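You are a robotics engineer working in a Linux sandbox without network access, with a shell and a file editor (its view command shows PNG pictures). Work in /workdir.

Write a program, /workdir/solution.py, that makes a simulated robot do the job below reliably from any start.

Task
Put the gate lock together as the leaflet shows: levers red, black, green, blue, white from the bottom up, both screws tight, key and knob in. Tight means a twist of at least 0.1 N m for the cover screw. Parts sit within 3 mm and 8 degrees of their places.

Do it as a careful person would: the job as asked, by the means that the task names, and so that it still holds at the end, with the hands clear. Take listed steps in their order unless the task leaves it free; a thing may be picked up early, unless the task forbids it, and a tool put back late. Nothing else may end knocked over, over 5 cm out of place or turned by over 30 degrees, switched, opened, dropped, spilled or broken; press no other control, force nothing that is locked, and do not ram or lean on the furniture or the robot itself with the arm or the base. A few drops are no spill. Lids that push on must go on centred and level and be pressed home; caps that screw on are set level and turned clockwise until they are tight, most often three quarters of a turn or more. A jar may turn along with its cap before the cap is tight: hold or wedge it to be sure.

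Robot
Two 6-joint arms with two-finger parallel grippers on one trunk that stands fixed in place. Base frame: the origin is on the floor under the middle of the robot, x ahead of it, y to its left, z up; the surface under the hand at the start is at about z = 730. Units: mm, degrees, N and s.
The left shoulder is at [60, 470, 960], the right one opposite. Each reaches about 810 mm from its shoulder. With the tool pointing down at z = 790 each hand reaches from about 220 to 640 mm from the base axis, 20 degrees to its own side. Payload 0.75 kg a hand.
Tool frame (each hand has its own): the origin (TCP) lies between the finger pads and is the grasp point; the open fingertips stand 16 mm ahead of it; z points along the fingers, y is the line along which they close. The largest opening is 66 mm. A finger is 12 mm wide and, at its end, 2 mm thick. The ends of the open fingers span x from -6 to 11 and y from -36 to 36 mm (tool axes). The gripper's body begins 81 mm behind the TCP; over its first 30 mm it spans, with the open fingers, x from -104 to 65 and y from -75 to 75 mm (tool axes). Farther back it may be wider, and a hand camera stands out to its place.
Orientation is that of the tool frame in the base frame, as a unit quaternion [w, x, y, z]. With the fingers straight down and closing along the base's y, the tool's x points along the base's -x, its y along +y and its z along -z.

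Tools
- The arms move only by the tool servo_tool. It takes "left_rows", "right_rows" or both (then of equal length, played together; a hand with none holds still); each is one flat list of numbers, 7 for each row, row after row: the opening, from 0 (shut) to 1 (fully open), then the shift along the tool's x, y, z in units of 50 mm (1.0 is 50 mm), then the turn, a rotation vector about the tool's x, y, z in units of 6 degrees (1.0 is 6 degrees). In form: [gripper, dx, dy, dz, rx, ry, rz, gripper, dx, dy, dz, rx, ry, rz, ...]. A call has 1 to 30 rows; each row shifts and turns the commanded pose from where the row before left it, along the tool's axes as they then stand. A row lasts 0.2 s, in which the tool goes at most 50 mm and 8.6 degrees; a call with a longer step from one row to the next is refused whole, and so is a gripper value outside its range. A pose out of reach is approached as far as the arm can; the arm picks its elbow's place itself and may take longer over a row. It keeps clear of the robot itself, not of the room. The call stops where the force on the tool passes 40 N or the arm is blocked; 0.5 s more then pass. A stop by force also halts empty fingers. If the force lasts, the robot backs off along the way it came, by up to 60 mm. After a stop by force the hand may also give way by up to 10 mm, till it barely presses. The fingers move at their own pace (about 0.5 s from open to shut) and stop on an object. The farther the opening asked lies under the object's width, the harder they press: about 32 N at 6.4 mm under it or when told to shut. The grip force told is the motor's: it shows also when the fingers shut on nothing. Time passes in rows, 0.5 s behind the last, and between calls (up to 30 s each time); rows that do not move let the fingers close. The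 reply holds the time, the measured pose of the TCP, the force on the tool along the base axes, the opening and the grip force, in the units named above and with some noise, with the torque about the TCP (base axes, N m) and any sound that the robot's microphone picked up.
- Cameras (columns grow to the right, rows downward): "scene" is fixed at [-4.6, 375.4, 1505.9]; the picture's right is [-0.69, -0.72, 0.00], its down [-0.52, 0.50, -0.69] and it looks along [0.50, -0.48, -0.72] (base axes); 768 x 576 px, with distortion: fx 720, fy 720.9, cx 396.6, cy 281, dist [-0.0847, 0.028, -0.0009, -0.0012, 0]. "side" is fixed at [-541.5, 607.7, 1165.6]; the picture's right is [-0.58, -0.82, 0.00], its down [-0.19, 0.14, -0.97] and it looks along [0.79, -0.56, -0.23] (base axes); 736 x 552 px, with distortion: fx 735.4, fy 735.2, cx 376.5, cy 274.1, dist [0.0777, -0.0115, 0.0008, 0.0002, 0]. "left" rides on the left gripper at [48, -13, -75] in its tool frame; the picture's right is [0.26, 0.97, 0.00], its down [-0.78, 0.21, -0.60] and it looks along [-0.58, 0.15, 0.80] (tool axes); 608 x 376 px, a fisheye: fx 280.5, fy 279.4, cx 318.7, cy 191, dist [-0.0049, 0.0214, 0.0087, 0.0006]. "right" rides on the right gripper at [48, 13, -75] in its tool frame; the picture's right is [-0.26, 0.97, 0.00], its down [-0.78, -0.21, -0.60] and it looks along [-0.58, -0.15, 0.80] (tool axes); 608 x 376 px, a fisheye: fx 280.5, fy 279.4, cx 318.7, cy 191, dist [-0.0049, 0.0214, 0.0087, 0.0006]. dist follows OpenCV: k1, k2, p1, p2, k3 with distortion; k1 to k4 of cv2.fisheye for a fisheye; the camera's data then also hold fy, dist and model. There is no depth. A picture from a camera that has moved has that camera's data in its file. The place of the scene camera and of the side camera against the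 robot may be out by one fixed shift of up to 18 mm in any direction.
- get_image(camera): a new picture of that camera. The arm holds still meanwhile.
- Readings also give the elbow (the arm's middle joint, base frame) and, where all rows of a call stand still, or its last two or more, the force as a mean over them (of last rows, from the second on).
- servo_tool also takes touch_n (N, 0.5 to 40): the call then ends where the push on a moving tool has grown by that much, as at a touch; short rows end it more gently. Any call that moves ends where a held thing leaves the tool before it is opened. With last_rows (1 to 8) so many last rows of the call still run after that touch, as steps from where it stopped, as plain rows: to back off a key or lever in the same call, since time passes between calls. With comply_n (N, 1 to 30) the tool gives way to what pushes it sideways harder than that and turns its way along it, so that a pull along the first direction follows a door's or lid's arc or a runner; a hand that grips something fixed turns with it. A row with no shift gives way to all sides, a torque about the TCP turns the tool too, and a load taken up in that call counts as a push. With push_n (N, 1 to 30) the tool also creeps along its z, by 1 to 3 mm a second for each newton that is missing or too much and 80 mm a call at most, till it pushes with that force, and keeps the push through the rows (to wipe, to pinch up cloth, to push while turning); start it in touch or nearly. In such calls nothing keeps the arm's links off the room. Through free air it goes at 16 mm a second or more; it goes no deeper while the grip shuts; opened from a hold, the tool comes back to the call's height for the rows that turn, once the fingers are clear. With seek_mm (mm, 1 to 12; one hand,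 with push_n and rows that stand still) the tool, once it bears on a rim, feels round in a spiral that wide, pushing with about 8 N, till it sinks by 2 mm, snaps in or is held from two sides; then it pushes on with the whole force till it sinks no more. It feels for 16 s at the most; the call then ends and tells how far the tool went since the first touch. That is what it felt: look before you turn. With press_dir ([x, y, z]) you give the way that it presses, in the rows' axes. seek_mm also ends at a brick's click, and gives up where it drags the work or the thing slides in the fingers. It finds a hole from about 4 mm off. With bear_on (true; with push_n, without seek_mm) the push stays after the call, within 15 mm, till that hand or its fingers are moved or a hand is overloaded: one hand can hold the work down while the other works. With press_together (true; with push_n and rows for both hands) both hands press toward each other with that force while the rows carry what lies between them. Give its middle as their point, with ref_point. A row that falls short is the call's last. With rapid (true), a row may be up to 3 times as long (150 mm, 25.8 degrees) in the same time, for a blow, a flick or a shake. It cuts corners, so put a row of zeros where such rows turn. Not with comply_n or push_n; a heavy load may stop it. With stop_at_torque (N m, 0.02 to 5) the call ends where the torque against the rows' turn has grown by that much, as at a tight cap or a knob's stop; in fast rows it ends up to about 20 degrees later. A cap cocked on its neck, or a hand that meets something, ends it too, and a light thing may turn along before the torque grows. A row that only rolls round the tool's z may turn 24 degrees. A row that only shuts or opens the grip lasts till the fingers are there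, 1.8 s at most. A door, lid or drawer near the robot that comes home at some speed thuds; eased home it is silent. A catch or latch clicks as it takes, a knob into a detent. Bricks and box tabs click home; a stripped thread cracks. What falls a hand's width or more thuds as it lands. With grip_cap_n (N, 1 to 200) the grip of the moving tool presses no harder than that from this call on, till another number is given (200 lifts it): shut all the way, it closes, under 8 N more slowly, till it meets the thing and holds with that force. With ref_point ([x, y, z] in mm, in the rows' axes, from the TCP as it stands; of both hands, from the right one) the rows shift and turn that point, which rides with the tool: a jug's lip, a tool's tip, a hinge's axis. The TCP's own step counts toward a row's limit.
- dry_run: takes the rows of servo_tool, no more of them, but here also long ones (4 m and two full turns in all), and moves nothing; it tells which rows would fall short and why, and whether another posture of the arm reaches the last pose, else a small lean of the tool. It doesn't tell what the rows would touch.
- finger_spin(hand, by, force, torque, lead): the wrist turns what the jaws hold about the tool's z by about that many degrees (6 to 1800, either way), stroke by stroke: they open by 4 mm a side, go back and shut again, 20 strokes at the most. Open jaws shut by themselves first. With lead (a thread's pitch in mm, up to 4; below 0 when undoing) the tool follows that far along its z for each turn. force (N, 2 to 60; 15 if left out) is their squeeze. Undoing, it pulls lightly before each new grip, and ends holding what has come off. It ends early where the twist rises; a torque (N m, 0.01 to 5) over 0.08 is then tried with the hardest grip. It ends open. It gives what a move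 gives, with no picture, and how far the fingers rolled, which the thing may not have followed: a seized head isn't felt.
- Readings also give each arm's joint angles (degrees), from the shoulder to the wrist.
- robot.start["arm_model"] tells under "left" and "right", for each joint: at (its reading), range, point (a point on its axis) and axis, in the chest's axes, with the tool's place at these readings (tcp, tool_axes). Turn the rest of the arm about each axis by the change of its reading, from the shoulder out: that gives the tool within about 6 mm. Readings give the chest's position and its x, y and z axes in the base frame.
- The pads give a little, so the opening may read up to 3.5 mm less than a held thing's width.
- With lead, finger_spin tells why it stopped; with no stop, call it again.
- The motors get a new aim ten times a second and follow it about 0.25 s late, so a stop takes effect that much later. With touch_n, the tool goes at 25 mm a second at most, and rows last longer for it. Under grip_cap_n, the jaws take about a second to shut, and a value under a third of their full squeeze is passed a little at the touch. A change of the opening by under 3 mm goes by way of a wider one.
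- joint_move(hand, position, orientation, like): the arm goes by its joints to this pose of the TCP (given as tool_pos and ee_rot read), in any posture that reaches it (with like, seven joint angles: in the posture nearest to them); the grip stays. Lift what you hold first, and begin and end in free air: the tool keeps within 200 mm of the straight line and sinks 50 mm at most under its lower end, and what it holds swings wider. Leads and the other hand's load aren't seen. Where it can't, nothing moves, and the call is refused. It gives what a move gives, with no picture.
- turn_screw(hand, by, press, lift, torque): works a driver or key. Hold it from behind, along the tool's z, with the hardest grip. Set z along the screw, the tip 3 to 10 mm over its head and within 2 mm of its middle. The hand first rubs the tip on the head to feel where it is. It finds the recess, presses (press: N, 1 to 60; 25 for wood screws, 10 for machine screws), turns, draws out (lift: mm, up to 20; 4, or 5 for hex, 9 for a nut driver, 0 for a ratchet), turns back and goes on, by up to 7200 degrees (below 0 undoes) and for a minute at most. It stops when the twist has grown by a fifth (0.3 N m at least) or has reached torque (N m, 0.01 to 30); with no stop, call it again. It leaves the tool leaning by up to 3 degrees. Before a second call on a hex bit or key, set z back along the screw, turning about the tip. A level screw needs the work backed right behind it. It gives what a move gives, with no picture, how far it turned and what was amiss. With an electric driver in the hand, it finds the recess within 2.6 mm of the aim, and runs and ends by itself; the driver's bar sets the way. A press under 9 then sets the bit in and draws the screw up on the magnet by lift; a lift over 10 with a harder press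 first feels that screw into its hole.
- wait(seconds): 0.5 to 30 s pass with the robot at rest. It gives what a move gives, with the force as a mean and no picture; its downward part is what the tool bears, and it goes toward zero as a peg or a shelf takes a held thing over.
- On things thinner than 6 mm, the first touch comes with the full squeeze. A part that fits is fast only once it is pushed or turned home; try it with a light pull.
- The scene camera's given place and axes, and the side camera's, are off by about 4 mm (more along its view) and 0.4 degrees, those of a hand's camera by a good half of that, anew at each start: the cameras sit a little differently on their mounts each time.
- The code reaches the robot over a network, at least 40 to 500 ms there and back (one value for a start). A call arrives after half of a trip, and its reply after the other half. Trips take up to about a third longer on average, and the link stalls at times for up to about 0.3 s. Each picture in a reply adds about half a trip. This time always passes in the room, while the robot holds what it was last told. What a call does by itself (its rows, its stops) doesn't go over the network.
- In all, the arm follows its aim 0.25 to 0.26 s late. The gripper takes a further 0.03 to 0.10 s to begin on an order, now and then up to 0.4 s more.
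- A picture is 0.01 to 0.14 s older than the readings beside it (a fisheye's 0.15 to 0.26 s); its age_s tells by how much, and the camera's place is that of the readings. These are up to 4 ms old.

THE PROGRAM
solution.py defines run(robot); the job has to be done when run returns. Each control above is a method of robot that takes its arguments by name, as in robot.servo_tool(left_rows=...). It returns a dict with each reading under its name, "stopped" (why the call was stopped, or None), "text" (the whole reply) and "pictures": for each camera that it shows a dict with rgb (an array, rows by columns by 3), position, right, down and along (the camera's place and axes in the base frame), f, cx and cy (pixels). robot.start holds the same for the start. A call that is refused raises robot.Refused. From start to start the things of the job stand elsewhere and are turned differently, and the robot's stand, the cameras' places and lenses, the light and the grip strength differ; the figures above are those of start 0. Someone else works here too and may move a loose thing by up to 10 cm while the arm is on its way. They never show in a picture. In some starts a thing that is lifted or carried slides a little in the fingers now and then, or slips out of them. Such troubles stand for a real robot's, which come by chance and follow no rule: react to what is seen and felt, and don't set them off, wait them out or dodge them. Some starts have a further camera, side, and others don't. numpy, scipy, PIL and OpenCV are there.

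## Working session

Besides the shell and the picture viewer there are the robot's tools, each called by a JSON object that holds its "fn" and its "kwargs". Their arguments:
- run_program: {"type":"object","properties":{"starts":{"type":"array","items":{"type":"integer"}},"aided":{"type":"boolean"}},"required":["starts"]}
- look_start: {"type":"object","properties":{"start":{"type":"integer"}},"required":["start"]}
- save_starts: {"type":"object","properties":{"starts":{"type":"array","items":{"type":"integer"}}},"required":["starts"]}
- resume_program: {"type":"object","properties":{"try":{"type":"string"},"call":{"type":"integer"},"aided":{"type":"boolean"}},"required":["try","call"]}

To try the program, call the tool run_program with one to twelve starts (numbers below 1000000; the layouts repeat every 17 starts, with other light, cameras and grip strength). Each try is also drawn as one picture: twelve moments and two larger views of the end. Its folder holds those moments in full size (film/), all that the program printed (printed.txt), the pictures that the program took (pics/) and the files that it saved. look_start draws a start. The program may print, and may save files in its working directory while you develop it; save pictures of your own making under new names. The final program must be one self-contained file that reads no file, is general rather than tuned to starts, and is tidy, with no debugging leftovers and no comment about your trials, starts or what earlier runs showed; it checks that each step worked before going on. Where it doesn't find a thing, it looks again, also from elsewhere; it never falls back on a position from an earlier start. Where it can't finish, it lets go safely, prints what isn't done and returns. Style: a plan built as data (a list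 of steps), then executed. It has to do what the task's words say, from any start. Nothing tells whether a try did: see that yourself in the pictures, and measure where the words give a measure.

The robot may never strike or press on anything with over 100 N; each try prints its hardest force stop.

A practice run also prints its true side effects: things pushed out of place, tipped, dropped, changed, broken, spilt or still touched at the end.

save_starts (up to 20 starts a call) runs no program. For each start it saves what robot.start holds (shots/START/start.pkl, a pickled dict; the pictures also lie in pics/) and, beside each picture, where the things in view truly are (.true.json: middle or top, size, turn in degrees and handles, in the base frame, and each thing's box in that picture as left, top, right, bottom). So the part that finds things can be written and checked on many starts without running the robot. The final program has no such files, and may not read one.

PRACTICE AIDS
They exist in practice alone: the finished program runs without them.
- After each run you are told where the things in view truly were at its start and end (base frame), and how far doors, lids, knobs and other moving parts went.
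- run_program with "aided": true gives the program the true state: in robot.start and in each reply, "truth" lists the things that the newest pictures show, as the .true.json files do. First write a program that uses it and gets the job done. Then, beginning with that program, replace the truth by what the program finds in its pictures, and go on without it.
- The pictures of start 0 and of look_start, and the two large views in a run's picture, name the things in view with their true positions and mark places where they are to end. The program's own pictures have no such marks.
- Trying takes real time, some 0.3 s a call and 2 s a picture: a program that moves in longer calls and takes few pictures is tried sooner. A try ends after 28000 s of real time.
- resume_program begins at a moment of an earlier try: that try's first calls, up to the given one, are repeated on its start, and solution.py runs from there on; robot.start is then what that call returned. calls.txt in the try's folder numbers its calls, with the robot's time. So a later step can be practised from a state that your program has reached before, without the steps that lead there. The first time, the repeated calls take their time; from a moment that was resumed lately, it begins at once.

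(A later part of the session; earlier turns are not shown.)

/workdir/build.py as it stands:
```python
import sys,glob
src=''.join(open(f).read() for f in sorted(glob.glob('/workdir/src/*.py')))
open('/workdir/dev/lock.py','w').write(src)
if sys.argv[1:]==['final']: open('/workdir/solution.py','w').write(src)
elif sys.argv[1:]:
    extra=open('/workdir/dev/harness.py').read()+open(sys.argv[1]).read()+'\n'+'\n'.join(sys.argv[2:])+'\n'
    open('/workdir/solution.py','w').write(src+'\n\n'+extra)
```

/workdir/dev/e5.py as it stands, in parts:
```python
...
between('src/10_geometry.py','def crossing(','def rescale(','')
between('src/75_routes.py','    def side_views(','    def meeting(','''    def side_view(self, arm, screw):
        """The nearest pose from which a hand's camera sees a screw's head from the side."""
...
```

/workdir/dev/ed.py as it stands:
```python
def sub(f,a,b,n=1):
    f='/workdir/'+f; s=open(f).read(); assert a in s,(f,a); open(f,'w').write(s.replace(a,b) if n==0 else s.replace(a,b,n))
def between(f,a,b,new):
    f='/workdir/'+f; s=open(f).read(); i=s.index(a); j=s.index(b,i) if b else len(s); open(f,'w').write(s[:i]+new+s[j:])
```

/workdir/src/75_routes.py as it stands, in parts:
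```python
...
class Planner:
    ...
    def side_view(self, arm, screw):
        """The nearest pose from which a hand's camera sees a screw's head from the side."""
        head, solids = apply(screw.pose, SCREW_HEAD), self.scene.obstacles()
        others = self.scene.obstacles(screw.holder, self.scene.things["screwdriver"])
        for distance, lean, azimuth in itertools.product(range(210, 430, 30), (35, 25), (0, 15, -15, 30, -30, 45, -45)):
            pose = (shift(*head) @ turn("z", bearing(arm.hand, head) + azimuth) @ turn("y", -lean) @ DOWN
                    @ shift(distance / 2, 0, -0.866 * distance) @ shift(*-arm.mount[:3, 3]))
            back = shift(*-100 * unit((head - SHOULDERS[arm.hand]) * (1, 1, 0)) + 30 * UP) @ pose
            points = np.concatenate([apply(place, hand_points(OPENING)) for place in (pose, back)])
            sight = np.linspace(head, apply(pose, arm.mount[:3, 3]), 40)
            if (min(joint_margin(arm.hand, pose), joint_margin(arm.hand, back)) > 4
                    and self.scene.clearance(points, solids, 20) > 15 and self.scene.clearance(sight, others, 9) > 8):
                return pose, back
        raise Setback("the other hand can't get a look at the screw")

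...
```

```bash
cd /workdir; cp -r src dev/src_bak5; cd dev; cat > e1.py <<'EOF'
from ed import *
sub('src/75_routes.py','''        for distance, lean, azimuth in itertools.product(range(210, 430, 30), (35, 25), (0, 15, -15, 30, -30, 45, -45)):
''','''        for distance, lean, azimuth in itertools.product(range(240, 430, 30), (35, 25), (0, 15, -15, 30, -30, 45, -45)):
            distance += 4 * (35 - lean)
''')
EOF
python3 e1.py; cd ..; python3 build.py; cd dev; export OMP_NUM_THREADS=1; (python3 dry.py 0,1,2,3,4,5,6,7,8 q > d1.txt &  python3 dry.py 9,10,11,12,13,14,15,16 q > d2.txt; wait); cat d1.txt d2.txt
```

```text
0 Dr:drag12 cov:r0/8>drag12 fir:r21/2 sec:r14/1 Ru:r6@621 Ru:r0@468 Ti:view240l35>r9@621>q-158 Ti:view240l35>r0@468>GAP44>q-158 Pu: key:r28/2 kno:r14/2 Wi: {'calls': 285, 'rows': 1237, 'looks': 65} 9
1 Dr:drag56 cov:r0/2 fir:l14/2 sec:r7/1 Ru:r0@558 Ru:r0@401 Ti:view240l35>r0@558>q-161 Ti:view280l25>r0@401>GAP18>GAP16>GAP14>GAP15>GAP32>q-160 Pu: key:r28/2 kno:r28/2 Wi: {'calls': 286, 'rows': 1245, 'looks': 65} 11
2 Dr: cov:r0/2 fir:r35/3 sec:r14/2 Ru:r0@519 Ru:r0@385 Ti:view300l35>r0@519>q-58 Ti:view270l35>r0@385>q-28 Pu: key:r14/1 kno:r14/1 Wi: {'calls': 275, 'rows': 1157, 'looks': 63} 8
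3 Dr: cov:r0/1 fir:r49/8 sec:r0/1 Ru:r0@501 Ru:r0@344 Ti:view240l35>r0@501>GAP44>q-49 Ti:view240l35>r0@344>q-159 Pu: key:r7/1 kno:r14/1 Wi: {'calls': 275, 'rows': 1166, 'looks': 63} 9
4 Dr:drag97 cov:r10/3 fir:l21/2 sec:r28/3 Ru:r0@584 Ru:r0@432 Ti:view240l35>r3@584>q-160 Ti:view240l35>r0@432>q-31 Pu: key:l49/6>r7/1 kno:r42/2 Wi: {'calls': 302, 'rows': 1463, 'looks': 68} 10
5 Dr: cov:r0/2 fir:l21/2 sec:r7/1 Ru:r0@556 Ru:r0@403 Ti:view240l35>r0@556>GAP44>q-62 Ti:view240l35>r0@403>q-162 Pu: key:r21/2 kno:r21/1 Wi: {'calls': 277, 'rows': 1217, 'looks': 63} 8
6 Dr:drag60 cov:r14/2 fir:l28/3 sec:l42/5 Ru:r0@559 Ru:r0@400 Ti:view280l25>r0@559>GAP28>GAP26>GAP22>GAP21>GAP20>GAP19>GAP34>q-158 Ti:view240l35>r0@400>GAP43>q-157 Pu: key:r42/4 kno:r42/3 Wi: {'calls': 286, 'rows': 1349, 'looks': 65} 7
7 Dr:drag56 cov:r0/2 fir:r14/1 sec:l14/1>r7/1 Ru:r0@558 Ru:r0@411 Ti:view280l25>r0@558>GAP41>GAP37>GAP31>GAP26>GAP22>GAP23>q-159 Ti:view240l35>r0@411>GAP45>q-160 Pu: key:r42/4 kno:r42/2 Wi: {'calls': 300, 'rows': 1384, 'looks': 69} 27
8 Dr:drag44 cov:r21/7>drag44 fir:l42/6 sec:r28/3 Ru:r0@558 Ru:r0@413 Ti:view240l35>r0@558>GAP41>GAP43>q-159 Ti:view240l35>r0@413>GAP44>q-160 Pu: key:r28/2 kno:r42/3>drag16 Wi: {'calls': 288, 'rows': 1330, 'looks': 65} 7
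9 Dr: cov:r0/2 fir:r14/1 sec:l42/6>r0/1 Ru:r0@526 Ru:r0@378 Ti:view240l35>r0@526>GAP43>GAP38>GAP40>q-69 Ti:view240l35>r0@378>GAP43>GAP45>GAP38>GAP40>q-159 Pu: key:r21/2 kno:r21/2 Wi: {'calls': 291, 'rows': 1249, 'looks': 67} 28
10 Dr: cov:r0/2 fir:r28/2 sec:r35/4 Ru:r0@541 Ru:r0@384 Ti:view240l35>r0@541>GAP43>q-164 Ti:view240l35>r0@384>GAP44>q-164 Pu: key:r7/1 kno:r14/1 Wi: {'calls': 275, 'rows': 1244, 'looks': 63} 8
11 Dr:drag24 cov:r0/2 fir:r7/1 sec:l42/6 Ru:r0@560 Ru:r0@405 Ti:view240l35>r0@560>GAP45>GAP40>q-61 Ti:view240l35>r0@405>q-32 Pu: key:r14/1 kno:r21/1 Wi: {'calls': 286, 'rows': 1229, 'looks': 65} 9
12 Dr:drag28 cov:r14/3 fir:r14/2 sec:knob@r42/3>r35/3 Ru:r0@590 Ru:r0@434 Ti:view240l35>r4@590>q-152 Ti:view240l35>r0@434>GAP42>q-22 Pu: key:r21/2 kno:r42/3 Wi: {'calls': 298, 'rows': 1315, 'looks': 68} 9
13 Dr:drag20 cov:r14/4>drag24 fir:r21/2 sec:l21/1>r0/1 Ru:r0@558 Ru:r0@429 Ti:view240l35>r0@558>GAP44>q-158 Ti:view240l35>r0@429>GAP44>q-158 Pu: key:r35/3 kno:r21/1 Wi: {'calls': 301, 'rows': 1315, 'looks': 69} 25
14 Dr:drag48 cov:r7/4 fir:l21/2 sec:l42/5 Ru:r0@576 Ru:r0@419 Ti:view240l35>r2@576>q-160 Ti:view240l35>r0@419>GAP44>q-21 Pu: key:r21/1 kno:r21/1 Wi: {'calls': 286, 'rows': 1325, 'looks': 65} 7
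15 Dr:drag36 cov:r0/2 fir:r14/1 sec:l21/2>r7/1 Ru:r0@560 Ru:r0@417 Ti:view240l35>r0@560>GAP45>GAP39>GAP43>q-57 Ti:view240l35>r0@417>GAP44>q-159 Pu: key:r42/4 kno:r35/3 Wi: {'calls': 300, 'rows': 1298, 'looks': 69} 26
16 Dr: cov:r0/2 fir:r7/1 sec:r7/1 Ru:r0@532 Ru:r0@388 Ti:view270l35>r0@532>q-71 Ti:view240l35>r0@388>GAP45>GAP40>GAP42>q-31 Pu: key:r21/2 kno:r21/1 Wi: {'calls': 275, 'rows': 1113, 'looks': 63} 7
```

```bash
cd /workdir/dev; cat > e1.py <<'EOF'
from ed import *
sub('src/75_routes.py','''        for distance, lean, azimuth in itertools.product(range(240, 430, 30), (35, 25), (0, 15, -15, 30, -30, 45, -45)):
            distance += 4 * (35 - lean)
''','''        stands = ((250, 35), (280, 35), (310, 35), (340, 35), (340, 25), (380, 25), (420, 25))
        for (distance, lean), azimuth in itertools.product(stands, (0, 15, -15, 30, -30, 45, -45)):
''')
EOF
python3 e1.py; cd ..; python3 build.py; cd dev; export OMP_NUM_THREADS=1; (python3 dry.py 1,6,9 q > d1.txt &  python3 dry.py 7,2 q > d2.txt; wait); cat d1.txt d2.txt; cd ..; grep -n "STEP" runs/059_start69/dbg.txt; sed -n '1,3p;145,152p' runs/059_start69/calls.txt; wc -l runs/059_start69/calls.txt
```

```text
1 Dr:drag56 cov:r0/2 fir:l14/2 sec:r7/1 Ru:r0@558 Ru:r0@401 Ti:view250l35>r0@558>q-161 Ti:view250l35>r0@401>GAP43>q-160 Pu: key:r28/2 kno:r28/2 Wi: {'calls': 286, 'rows': 1251, 'looks': 65} 8
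6 Dr:drag60 cov:r14/2 fir:l28/3 sec:l42/5 Ru:r0@559 Ru:r0@400 Ti:view250l35>r0@559>q-148 Ti:view250l35>r0@400>q-157 Pu: key:r42/4 kno:r42/3 Wi: {'calls': 286, 'rows': 1357, 'looks': 65} 6
9 Dr: cov:r0/2 fir:r14/1 sec:l42/6>r0/1 Ru:r0@526 Ru:r0@378 Ti:view250l35>r0@526>GAP45>GAP44>GAP39>GAP43>q-69 Ti:view250l35>r0@378>GAP44>GAP43>GAP38>q-159 Pu: key:r21/2 kno:r21/2 Wi: {'calls': 291, 'rows': 1249, 'looks': 67} 26
7 Dr:drag56 cov:r0/2 fir:r14/1 sec:l14/1>r7/1 Ru:r0@558 Ru:r0@411 Ti:view250l35>r0@558>q-149 Ti:view250l35>r0@411>q-160 Pu: key:r42/4 kno:r42/2 Wi: {'calls': 300, 'rows': 1393, 'looks': 69} 26
2 Dr: cov:r0/2 fir:r35/3 sec:r14/2 Ru:r0@519 Ru:r0@385 Ti:view280l35>r0@519>q-68 Ti:view280l35>r0@385>q-28 Pu: key:r14/1 kno:r14/1 Wi: {'calls': 275, 'rows': 1159, 'looks': 63} 8
1:STEP 14 run the first screw down call 132 t 228.4 wall 1
52:STEP 15 run the second screw down call 207 t 347.6 wall 148
103:STEP 16 tighten the first screw call 280 t 468.6 wall 309
197:STEP 17 tighten the second screw call 351 t 581.5 wall 446
1 4.1 s servo_tool
2 6.3 s servo_tool
3 6.8 s get_image
145 251.2 s servo_tool
146 252.1 s servo_tool
147 253.1 s servo_tool
148 254.2 s servo_tool
149 255.3 s servo_tool
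150 259.0 s servo_tool
151 260.8 s servo_tool
152 261.7 s servo_tool
371 runs/059_start69/calls.txt
```

```bash
cd /workdir; python3 build.py dev/x0.py "STEPS=[16,17,18,19,20]" "LIMIT=20" "ATTEMPTS=2" "FAILS=3" "RESUME='/workdir/runs/059_start69/ck16.pkl'"; sed -n '278,282p' runs/059_start69/calls.txt
```

```text
278 465.9 s servo_tool
279 467.1 s servo_tool
280 468.6 s servo_tool
281 470.8 s servo_tool
282 471.4 s get_image
```

{"fn": "resume_program", "kwargs": {"try": "059_start69", "call": 280, "aided": true}}

```text
start 69: the program ran to its end; ended at 788 s after 198 calls; force stops 0; side effects: none; picture: runs/060_start69/film.png
truly, at the start (base frame, mm): lock case middle [408.0, -64.0, 748.0], turned -86.0 degrees; dead bolt middle [362.0, -250.0, 742.0], turned 89.0 degrees; brass ward ring middle [570.0, 152.0, 734.0], turned 164.0 degrees; red-marked lock lever middle [447.0, 190.0, 746.0], turned -90.0 degrees; black-marked lock lever middle [293.0, 190.0, 746.0], turned -90.0 degrees; green-marked lock lever middle [500.0, 190.0, 746.0], turned -90.0 degrees; blue-marked lock lever middle [344.0, 190.0, 746.0], turned -90.0 degrees; white-marked lock lever middle [394.0, 190.0, 746.0], turned -90.0 degrees; bevelled latch middle [276.0, -320.0, 742.0], turned 64.0 degrees; brass follower middle [427.0, 281.0, 743.0], turned 91.0 degrees; lock cover plate middle [517.0, -306.0, 751.0], turned -88.0 degrees; gate key middle [527.0, -33.0, 779.0], turned -92.0 degrees; brass door knob middle [556.0, -79.0, 767.0], turned 178.0 degrees; cover screw middle [269.0, 35.0, 742.0], turned -116.0 degrees; cover screw middle [254.0, 125.0, 742.0], turned -74.0 degrees; lever rest middle [395.0, 190.0, 737.0], turned -90.0 degrees
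truly, at the end (base frame, mm): lock case middle [360.0, -88.0, 748.0], turned -87.0 degrees; dead bolt middle [363.0, -252.0, 742.0], turned 89.0 degrees; brass ward ring middle [570.0, 152.0, 734.0], turned 164.0 degrees; red-marked lock lever middle [447.0, 190.0, 746.0], turned -90.0 degrees; black-marked lock lever middle [293.0, 190.0, 746.0], turned -90.0 degrees; green-marked lock lever middle [500.0, 190.0, 746.0], turned -90.0 degrees; blue-marked lock lever middle [344.0, 190.0, 746.0], turned -90.0 degrees; white-marked lock lever middle [394.0, 190.0, 746.0], turned -90.0 degrees; bevelled latch middle [276.0, -320.0, 742.0], turned 64.0 degrees; lock cover plate middle [360.0, -88.0, 767.0], turned -87.0 degrees; gate key middle [324.0, -93.0, 783.0], turned -87.0 degrees; brass door knob middle [392.0, -67.0, 778.0], turned 179.0 degrees; cover screw middle [321.0, -156.0, 755.0], turned -154.0 degrees; cover screw middle [399.0, -17.0, 755.0], turned -84.0 degrees; lever rest middle [395.0, 190.0, 737.0], turned -90.0 degrees; cover rest middle [517.0, -305.0, 737.0], turned -88.0 degrees
tighten the first screw: the tip doesn't come over the first screw
end 477 782.7
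cpu 17 MB 144
```

```bash
cd /workdir; cut -c1-200 runs/060_start69/dbg.txt | grep -v "approach\|lower" | head -150; cat dev/vf.py
```

```text
STEP 16 tighten the first screw call 280 t 468.6 wall 324
   #0 c282 DRIVER 0.62/443 [-1.22 -0.58  0.11 -0.01 -0.45  0.15]
   #1 c282 DRIVER 0.62/444 [-1.25 -0.58  0.12 -0.01 -0.44  0.16]
  reach [ 0.18 -0.2   0.01]
  grip right 0 -> 32.3 28.5
  MOVED cross screwdriver [250.0, -108.0, 745.0] [249.0, -109.0, 790.0] -95.0 -96.0
   #2 c290 DRIVER 0.48/317 [ 1.29  0.17 -0.57  0.57 -0.12  0.76]
   #3 c290 DRIVER 0.51/327 [ 1.81  0.13 -1.14  1.14  0.06  0.49]
  tip right [[-143.33   -2.47   84.49]
 [   5.86    0.28    5.14]]
  MOVED cross screwdriver [249.0, -109.0, 790.0] [334.0, 38.0, 924.0] -96.0 142.0
   #4 c293 DRIVER 0.50/329 [ 1.43  0.16 -0.57  0.38  0.06  0.57]
   #5 c293 DRIVER 0.50/329 [ 1.63  0.14 -0.73  0.62  0.18  0.48]
  meet [  48.67   28.7    76.96   23.95   53.29 -111.81] [ -28.4    21.33  110.    -81.45   65.58 -123.7 ] [ -11.06   -2.46    0.     20.53 -116.4  -116.4 ]
   #6 c296 DRIVER 0.63/427 [ 0.76  2.44  1.25 -0.    0.22  0.14]
   #7 c296 DRIVER 0.64/438 [ 0.67  4.27  1.42 -0.    0.28 -0.55]
  near 35 [ -0.18  -0.93 -34.55   0.27   0.02   0.11]
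   #8 c298 DRIVER 0.52/382 [ 0.18 -0.08  0.57 -0.    0.08  0.05]
   #9 c298 DRIVER 0.53/384 [-0.02  0.07  0.6  -0.   -0.01  0.86]
  near 8 [-0.25  0.58 -7.75  0.18  0.19 -0.22]
   #10 c300 DRIVER 0.51/364 [ 0.34 -0.8   0.05  0.   -0.04  0.05]
   #11 c300 DRIVER 0.51/365 [ 0.33 -0.85  0.04  0.   -0.05  0.09]
  near 0 [ 0.76 -0.34 -1.13 -0.07  0.04 -0.1 ]
  grip left 0 -> 21.8 28.9
  grip right 52.3 -> 52.2 0.0
   #12 c305 DRIVER 0.52/334 [ 0.93  0.43  0.74 -0.01 -0.35  1.4 ]
   #13 c305 DRIVER 0.52/335 [ 0.88  0.33  0.85  0.68 -0.28  1.67]
  tip left [[-108.26   -2.35  -36.74]
 [  50.04    1.54   22.3 ]]
  MOVED cross screwdriver [335.0, 37.0, 924.0] [376.0, 5.0, 937.0] 141.0 122.0
   #14 c308 DRIVER 0.51/325 [ 0.66  0.59  0.13  0.27 -1.45  1.03]
   #15 c308 DRIVER 0.52/328 [ 0.5   0.48  0.11  1.03 -1.89  1.44]
  meet [ -46.52   26.37   87.73  -47.14   40.15 -136.18] [21.02 37.69 74.01 70.5  89.52 -2.2 ] [-68.     0.     0.   127.28   0.   127.28]
   #16 c310 DRIVER 0.44/155 [-3.07 -1.52  0.5  -0.   -0.96  1.79]
   #17 c310 DRIVER 0.50/178 [-4.96 -1.33  0.98 -0.   -0.72  2.02]
  near 35 [ -2.49   0.99 -34.47  -0.18  -0.19   0.08]
   #18 c312 DRIVER 0.46/197 [-1.29 -0.48  0.46  0.    0.17  0.25]
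   #19 c312 DRIVER 0.47/198 [-1.49 -0.48  0.49  0.    0.37  0.32]
  near 8 [ 0.34  0.75 -7.81 -0.19  0.   -0.18]
   #20 c314 DRIVER 0.47/234 [ 0.12 -0.71  0.21  0.01 -0.15 -0.17]
   #21 c314 DRIVER 0.48/246 [-0.13 -0.93 -0.1   0.01  0.81 -0.46]
  near 0 [ 0.07  0.25 -1.85  0.1  -0.18 -0.21]
  grip right 0 -> 31.7 28.8
  grip left 41.7 -> 41.8 0.0
   #22 c319 DRIVER 0.49/293 [-0.02  0.03  0.52 -0.37 -1.06  0.04]
   #23 c319 DRIVER 0.49/291 [-0.05  0.05  0.57 -0.38 -1.18  0.22]
  tip right [[ -2.02   1.04 173.24]
 [  0.37  -0.05   4.26]]
  MOVED cross screwdriver [376.0, 5.0, 939.0] [392.0, -21.0, 888.0] 122.0 -41.0
   #24 c322 DRIVER 0.51/302 [-0.06  0.03  0.48 -0.31 -1.01  0.06]
   #25 c322 DRIVER 0.52/301 [ 0.54  0.37 -0.38  0.14 -1.89 -0.64]
   #26 c322 COVER 0.77/345 [ 0.76  2.3   0.23  0.01 -0.02  0.17]
   #27 c322 COVER 0.77/344 [ 0.78  2.33  0.21  0.01 -0.02  0.21]
   #28 c325 SHANK 0.89/29 [ 0.05 -0.02  0.04 -0.    0.   -0.  ]
   #29 c325 SCREW 0.22/7 [ 0.01  0.04 -0.    0.    0.    0.  ]
  miss None [-3.6   0.99 19.16]
  SETBACK 326 the tip doesn't come over the first screw
   #30 c327 DRIVER 0.51/301 [ 0.01  0.03  0.44 -0.28 -1.21  0.03]
   #31 c327 DRIVER 0.52/305 [-0.02  0.03  0.55 -0.28 -1.27  0.22]
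  tip right [[ -2.4    0.79 173.15]
 [  0.43  -0.03   4.17]]
   #32 c330 DRIVER 0.52/306 [ 0.07  0.05  0.4  -0.26 -1.31 -0.02]
   #33 c330 DRIVER 0.51/302 [ 0.03  0.05  0.47 -0.26 -1.33  0.02]
   #34 c330 COVER 0.73/348 [-0.06  0.01  0.1   0.02 -0.04  0.02]
   #35 c330 COVER 0.73/348 [-0.06  0.    0.1   0.02 -0.04  0.02]
   #36 c333 SHANK 0.86/27 [ 0.06  0.01  0.05 -0.    0.    0.  ]
   #37 c333 SCREW 0.37/11 [ 0.    0.27  0.02  0.02  0.   -0.  ]
   #38 c333 SHANK 0.58/73 [ 0.08  0.09  0.01 -0.    0.    0.11]
   #39 c333 SCREW 0.66/24 [ 0.05  0.95  1.75  0.01  0.01 -0.  ]
  miss [-0.04 -1.1  19.  ] [ 0.21 -0.66 21.14]
  MOVED cross screwdriver [395.0, -23.0, 889.0] [399.0, -23.0, 875.0] -38.0 -80.0
   #40 c339 SHANK 0.76/24 [-0.    0.12  0.01  0.    0.    0.  ]
   #41 c339 SCREW 0.33/10 [-0.21  0.05  0.04  0.    0.01  0.  ]
   #42 c339 SHANK 0.52/65 [ 0.03  0.16  0.   -0.    0.    0.01]
   #43 c339 SCREW 0.68/25 [ 0.06  0.82  1.57  0.01  0.01 -0.  ]
  miss [-0.85 -0.87  4.48] [-0.87 -0.3   6.53]
   #44 c345 SHANK 0.75/24 [0.01 0.1  0.01 0.   0.   0.  ]
   #45 c345 SCREW 0.36/11 [-0.23  0.12  0.05  0.01  0.01  0.  ]
   #46 c345 SHANK 0.54/67 [-0.09  0.33 -0.   -0.    0.   -0.03]
   #47 c345 SCREW 0.44/15 [ 0.43 -0.34 -0.25 -0.01 -0.   -0.  ]
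  miss [-0.7  -0.76  6.24] [-0.79 -0.95  5.87]
  !! servo_tool 349 stopped in row 10 (right hand): the torque grew by the amount asked; the commanded pose is now the measured one ["right joints allow a turn about the tool's z of: [130.0, -220.0]",
  roll 170.7 stopped in row 10 (right hand): the torque grew by the amoun -0.012 45 31.7 [ 1.2  1.8 -0.2] before [([321.0, -156.0, 755.0], -120.0), ([399.0, -17.0, 755.0], -60.0)]
  more 49.4 0.0549319391628854 [3.1 2.8 9.2]
  more 53.8 0.11511671843545804 [2.2 1.4 6.4]
  more 57.4 0.3274523436879585 [ 1.1 -0.6  8.2]
  TRUE 16 first screw [array([  65.9,  -42.5,   25. , -120. ]), array([-68.9,  42.7,  25. , -60. ])]
STEP 17 tighten the second screw call 355 t 594.7 wall 470
  MOVED cross screwdriver [399.0, -23.0, 874.0] [399.0, -18.0, 890.0] -82.0 155.0
   #48 c356 DRIVER 0.41/260 [-0.05  0.01  0.4  -0.28  2.46  0.06]
   #49 c356 DRIVER 0.46/279 [ 0.88  0.4  -0.98  0.3   1.77 -0.68]
  tip right [[  7.56   0.77 173.18]
 [ -0.41  -0.06   4.37]]
  MOVED cross screwdriver [399.0, -18.0, 890.0] [378.0, 51.0, 893.0] 155.0 97.0
   #50 c359 DRIVER 0.42/264 [-0.16  0.    0.47 -0.19  2.87  0.02]
   #51 c359 DRIVER 0.44/265 [-0.53  0.78  0.94  0.4   2.44 -0.33]
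  meet [44.89 25.78 88.12 49.16 41.8  45.  ] [-25.11  39.58  82.77 -68.06  82.87 -84.2 ] [ -11.06   -2.46    0.     20.53 -116.4  -116.4 ]
   #52 c361 DRIVER 0.55/383 [-0.26  2.09 -0.52 -0.    0.25 -0.51]
   #53 c361 DRIVER 0.61/428 [-0.33  6.06  0.04 -0.    0.61 -2.87]
  near 35 [  0.6   -2.28 -36.34   0.2    0.27  -0.06]
   #54 c363 DRIVER 0.54/392 [ 0.92 -1.81  0.11  0.01  0.18 -0.33]
   #55 c363 DRIVER 0.56/406 [ 1.18 -2.16  0.08  0.01  0.4  -1.61]
  near 8 [ 0.49 -1.56 -7.99  0.14  0.17 -0.06]
   #56 c365 DRIVER 0.51/359 [ 0.48 -1.92  0.21  0.    0.15 -0.21]
   #57 c365 DRIVER 0.52/364 [ 0.44 -2.64  0.16  0.    0.2  -0.09]
  near 0 [-0.8   0.2  -0.56 -0.01 -0.23 -0.04]
  grip left 0 -> 21.4 28.7
  grip right 51.4 -> 51.7 0.1
   #58 c370 DRIVER 0.49/315 [ 0.71  0.61 -0.37  0.84 -1.49 -0.36]
   #59 c370 DRIVER 0.49/318 [ 2.02  0.42 -1.4   1.42  0.51 -0.42]
  tip left [[-104.65    2.08  -38.82]
 [  52.88    0.22   22.34]]
  MOVED cross screwdriver [377.0, 51.0, 896.0] [375.0, 4.0, 939.0] 97.0 125.0
   #60 c373 DRIVER 0.50/318 [ 0.78  0.51 -0.41  0.74 -1.28 -0.46]
   #61 c373 DRIVER 0.52/333 [ 1.8   0.4  -1.46  1.4   0.03 -0.29]
  meet [ -46.5    26.23   88.23  -47.36   40.36 -135.77] [20.87 38.74 73.14 70.48 91.18 -2.4 ] [-68.     0.     0.   127.28   0.   127.28]
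   #62 c375 DRIVER 0.45/162 [-1.42 -5.18 -1.53  0.    0.04  2.34]
   #63 c375 DRIVER 0.48/194 [-4.42 -3.26  1.65 -0.01 -1.92  4.06]
  near 35 [ -1.86   1.05 -35.65   0.02  -0.11   0.29]
   #64 c377 DRIVER 0.44/188 [-0.5   0.92  0.43 -0.   -0.32  0.79]
   #65 c377 DRIVER 0.53/241 [-3.39  1.68  2.94 -0.01 -1.84  1.53]
  near 8 [ 0.07  0.41 -7.63  0.16 -0.08 -0.03]
   #66 c379 DRIVER 0.49/247 [-0.81  0.6   1.82  0.01 -0.26  0.86]
   #67 c379 DRIVER 0.49/247 [-0.8   0.65  1.89  0.01 -0.35  0.92]
  near 0 [-1.2  -1.14 -1.12  0.11 -0.03  0.06]
  grip right 0 -> 31.5 29.3
  grip left 41.4 -> 41.5 0.1
   #68 c384 DRIVER 0.42/248 [-0.15  0.04  0.89 -1.02 -0.65  0.08]
   #69 c384 DRIVER 0.45/261 [ 0.42  0.52  0.13 -0.67 -1.16 -0.34]
  tip right [[ -0.32   2.81 172.97]
 [  1.41  -0.19   4.  ]]
  MOVED cross screwdriver [375.0, 5.0, 939.0] [320.0, -156.0, 890.0] 125.0 -82.0
   #70 c387 DRIVER 0.46/275 [-0.05  0.04 -0.7  -1.02 -0.3   0.12]
   #71 c387 DRIVER 0.49/291 [-0.12  0.03  1.2  -1.04 -0.56  0.42]
   #72 c387 COVER 0.89/450 [-0.3  -0.13 -0.3  -0.09  0.08 -0.34]
   #73 c387 COVER 0.89/450 [-0.3  -0.13 -0.3  -0.08  0.08 -0.34]
   #74 c390 SHANK 0.80/26 [ 0.03 -0.03  0.03 -0.    0.   -0.  ]
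   #75 c390 SCREW 0.52/13 [-0.1  -0.02  0.01 -0.    0.01  0.  ]
   #76 c390 SHANK 0.77/70 [-0.03  0.11 -0.   -0.    0.   -0.1 ]
   #77 c390 SCREW 0.33/13 [ 0.09  0.66  1.09 -0.    0.    0.  ]
  miss [ 0.76 -1.51 22.19] [ 0.97 -1.09 23.51]
  MOVED cross screwdriver [319.0, -157.0, 890.0] [322.0, -159.0, 872.0] -82.0 -110.0
   #78 c396 SHANK 0.81/27 [ 0.03  0.12  0.03 -0.    0.    0.  ]
   #79 c396 SCREW 0.44/14 [-0.02  0.03  0.01  0.    0.   -0.  ]
   #80 c396 SHANK 0.81/72 [-0.03 -1.27 -0.   -0.    0.   -0.06]
   #81 c396 SCREW 0.39/15 [ 0.42  0.04  0.57 -0.01  0.01 -0.  ]
  miss [-0.13  0.63  4.68] [-0.91 -0.76  5.28]
  !! servo_tool 400 stopped in row 7 (right hand): the torque grew by the amount asked; the commanded pose is now the measured one ["right joints allow a turn about the tool's z of: [150.0, -190.0]", 
  roll 160.0 stopped in row 7 (right hand): the torque grew by the amount -0.03 20 31.4 [-0.1  0.6 -0.7] before [([321.0, -156.0, 755.0], -121.0), ([399.0, -18.0, 755.0], -84.0)]
  more 24.0 0.0528854616155551 [ 1.4 -0.8 14. ]
"""view logged fits: vf.py run ids [scale] [radius]"""
from util import *
import sys,lock
TH={t.name:t.shape for t in lock_parts()}
def shp(n): return getattr(lock,n,None) or TH.get(n)
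class FA: 
    def __init__(s,e): s.q=np.zeros(6); s.width=e['width']; s.e=e; s.mount=inv(e['tool'])@e['pose']; s.hand=e['hand']
    def true_pose(s,q): return s.e['tool']
def pic(e): return Picture(FA(e),dict(rgb=e['rgb'],f=280.5,fy=279.4,cx=318.7,cy=191.,dist=np.array([-0.0049,0.0214,0.0087,0.0006])))
class Lazy(list):
    dir=None
    def __getitem__(s,i):
        e=list.__getitem__(s,i)
        if isinstance(e['rgb'],tuple):
            f=open(s.dir+'/fitpics.bin','rb'); f.seek(e['rgb'][0]); return dict(e,rgb=cv2.imdecode(np.frombuffer(f.read(e['rgb'][1]),np.uint8),1))
        return e if e['rgb'].ndim==3 else dict(e,rgb=cv2.imdecode(e['rgb'],1))
def fits(run):
    f=sorted(glob.glob(f'/workdir/runs/{run}*/fits.pkl'))[-1]; L=Lazy(pickle.load(open(f,'rb'))); L.dir=f[:-9]; return L
def show(e,scale=1,r=None,guess=False,plain=False):
    p=pic(e); im=cv2.resize(p.rgb,None,fx=scale,fy=scale,interpolation=cv2.INTER_CUBIC); sh=shp(e['name'])
    if p.rgb.mean()<200: im=(255*(im/255.)**0.7).astype(np.uint8)
    sol=[(shp(n),T) for n,T in e['solids'] if shp(n)]+p.fingers()
    for T,col in ([(e['guess'],(255,0,0))] if guess else [])+([] if plain else [(e['fit'],(0,255,0))]):
        for u in p.outline(sh,T,sol)[1]:
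            x,y=np.round((u+.5)*scale-.5).astype(int); im[y:y+1+(scale>2),x:x+1+(scale>2)]=col
    if r:
        x,y=(np.clip(p.project(apply(e['fit'],sh.middle)),0,(607,375))*scale).astype(int); R=int(r*scale)
        im=cv2.copyMakeBorder(im,R,R,R,R,cv2.BORDER_CONSTANT)[y:y+2*R,x:x+2*R].copy()
    cv2.putText(im,f"{e['name']} {e['score']:.2f}",(3,14),0,.5,(255,255,0),1); return im
if __name__=='__main__':
    L=fits(sys.argv[1]); ids=sys.argv[2].split(','); sc=float(sys.argv[3]) if len(sys.argv)>3 else 1; r=int(sys.argv[4]) if len(sys.argv)>4 else None
    ims=[show(L[int(i.strip('pg'))],sc,r,'g' in i,'p' in i) for i in ids]
    grid(ims,min(len(ims),max(1,1830//ims[0].shape[1])))
```

```bash
cd /workdir; cut -c1-200 runs/060_start69/dbg.txt | grep -v "approach\|lower" | sed -n '151,200p'; cd dev; python3 vf.py 060 29p,29,37,39p,39,43p,43,47p,47,75p,77p,77,80,81p,81 5 36
```

```text
  more 29.1 0.08166911731720983 [ 1.6 -0.1  5.5]
  more 32.1 0.3834832659204658 [ 2.2 -0.1 10.5]
  TRUE 17 second screw [array([  65.9,  -42.5,   25. , -121. ]), array([-67.9,  42.6,  25. , -84. ])]
STEP 18 put the screwdriver back call 405 t 680.2 wall 583
  grip right 42 -> 41.9 0.0
  MOVED cross screwdriver [322.0, -159.0, 872.0] [253.0, -108.0, 738.0] -110.0 -96.0
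   #82 c417 DRIVER 0.67/464 [ 0.21  3.47 -0.06 -0.01  0.11 -0.89]
   #83 c417 DRIVER 0.67/466 [ 0.19  3.47 -0.07 -0.01  0.12 -0.89]
  TRUE 18  
STEP 19 put the key in call 417 t 701.5 wall 599
  move right lean 28 w 6 cost 1.9 True [525.38 -32.1  736.46] [324.31 -90.63 743.16]
   #84 c419 KEY 0.69/196 [-0.91 -1.61  0.09  0.03 -0.49 -0.57]
   #85 c419 KEY 0.70/204 [-0.82 -1.68  0.15 -0.01 -0.58 -0.79]
  reach [0.13 0.35 0.69]
  grip right 0 -> 5.6 29.4
   #86 c426 KEY 0.73/335 [ 0.33  0.    0.34 -0.07 -0.46  0.14]
   #87 c426 KEY 0.73/333 [ 0.34 -0.03  0.5  -0.06 -0.53  0.21]
  move right lean 28 w 6 cost 0.7 True [525.34 -28.03 786.06] [324.31 -90.63 743.16]
   #88 c428 KEY 0.60/286 [ 0.33  0.08  0.11 -0.24 -0.41 -0.25]
   #89 c428 KEY 0.60/289 [ 0.51  0.14 -0.08 -0.27 -0.61 -0.37]
   #90 c428 COVER 0.66/642 [ 0.33 -0.98 -0.27 -0.27 -0.05 -0.11]
   #91 c428 COVER 0.66/642 [ 0.33 -1.01 -0.27 -0.26 -0.04 -0.12]
  aim [-1.35 -1.46 45.19 -3.8   0.29  0.69]
   #92 c430 KEY 0.58/275 [ 0.33  0.06  0.09 -0.17 -0.4  -0.11]
   #93 c430 KEY 0.59/304 [ 0.14  0.25 -2.09 -0.71  3.18  0.24]
   #94 c430 COVER 0.62/607 [ 0.2  -0.1  -0.16 -0.21 -0.08  0.04]
   #95 c430 COVER 0.62/610 [ 0.2  -0.12 -0.16 -0.21 -0.09  0.04]
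  aim [ 0.9   0.62 31.13 -2.84  0.06 -0.25]
  lineup [1.41 2.02 2.57] [-0.7  0.7  7.3] [ 65.  22. 105. -34.  45.  85.]
  grope 1.2 True 19.4 [ 0.49 -0.74 17.02] [ 0.9  1.9 -0.1]
  grope 1.2 True 14.4 [ 0.91 -0.8  11.45] [ 2.3  1.7 -2.5]
  grip right 15.8 -> 15.4 0.1
   #96 c444 COVER 0.64/631 [-0.15 -0.34  0.04 -0.2  -0.03 -0.04]
   #97 c444 COVER 0.64/631 [-0.16 -0.3   0.03 -0.22 -0.04 -0.04]
   #98 c444 KEY 0.47/195 [ 2.07 -0.52 -0.02  0.02  0.06  0.52]
   #99 c444 KEY 0.64/257 [ 0.94 -2.6  -2.66  0.82  2.11  0.04]
  seated key True [ 2.02 -0.5  -0.02  0.02  0.06  0.52]
  TRUE 19 key [ 1.1 -0.2 -3.4  0. ]
STEP 20 put the knob in call 444 t 739.2 wall 642
  move right lean 28 w 46 cost 1.5 True [555.97 -77.88 733.19] [389.55 -66.92 741.35]
   #100 c446 KNOB 0.77/396 [-1.42  1.05 -0.42 -0.83  0.4   0.23]
   #101 c446 KNOB 0.76/396 [-1.42  1.05 -0.4  -0.81  0.4   0.78]
  turn -15
  reach [ 0.21  0.77 -0.5 ]
  grip right 0 -> 44.6 28.7
   #102 c454 KNOB 0.67/519 [-0.84 -0.1   0.48  0.35  0.39 -0.22]
   #103 c454 KNOB 0.68/520 [-0.86 -0.1   0.52  0.32  0.37 -0.29]
  turn 2
  move right lean 29 w 46 cost 0.8 True [556.13 -76.21 781.34] [389.55 -66.92 741.35]
   #104 c456 KNOB 0.72/540 [-0.03 -0.04  0.07  0.09 -0.06  0.19]
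```

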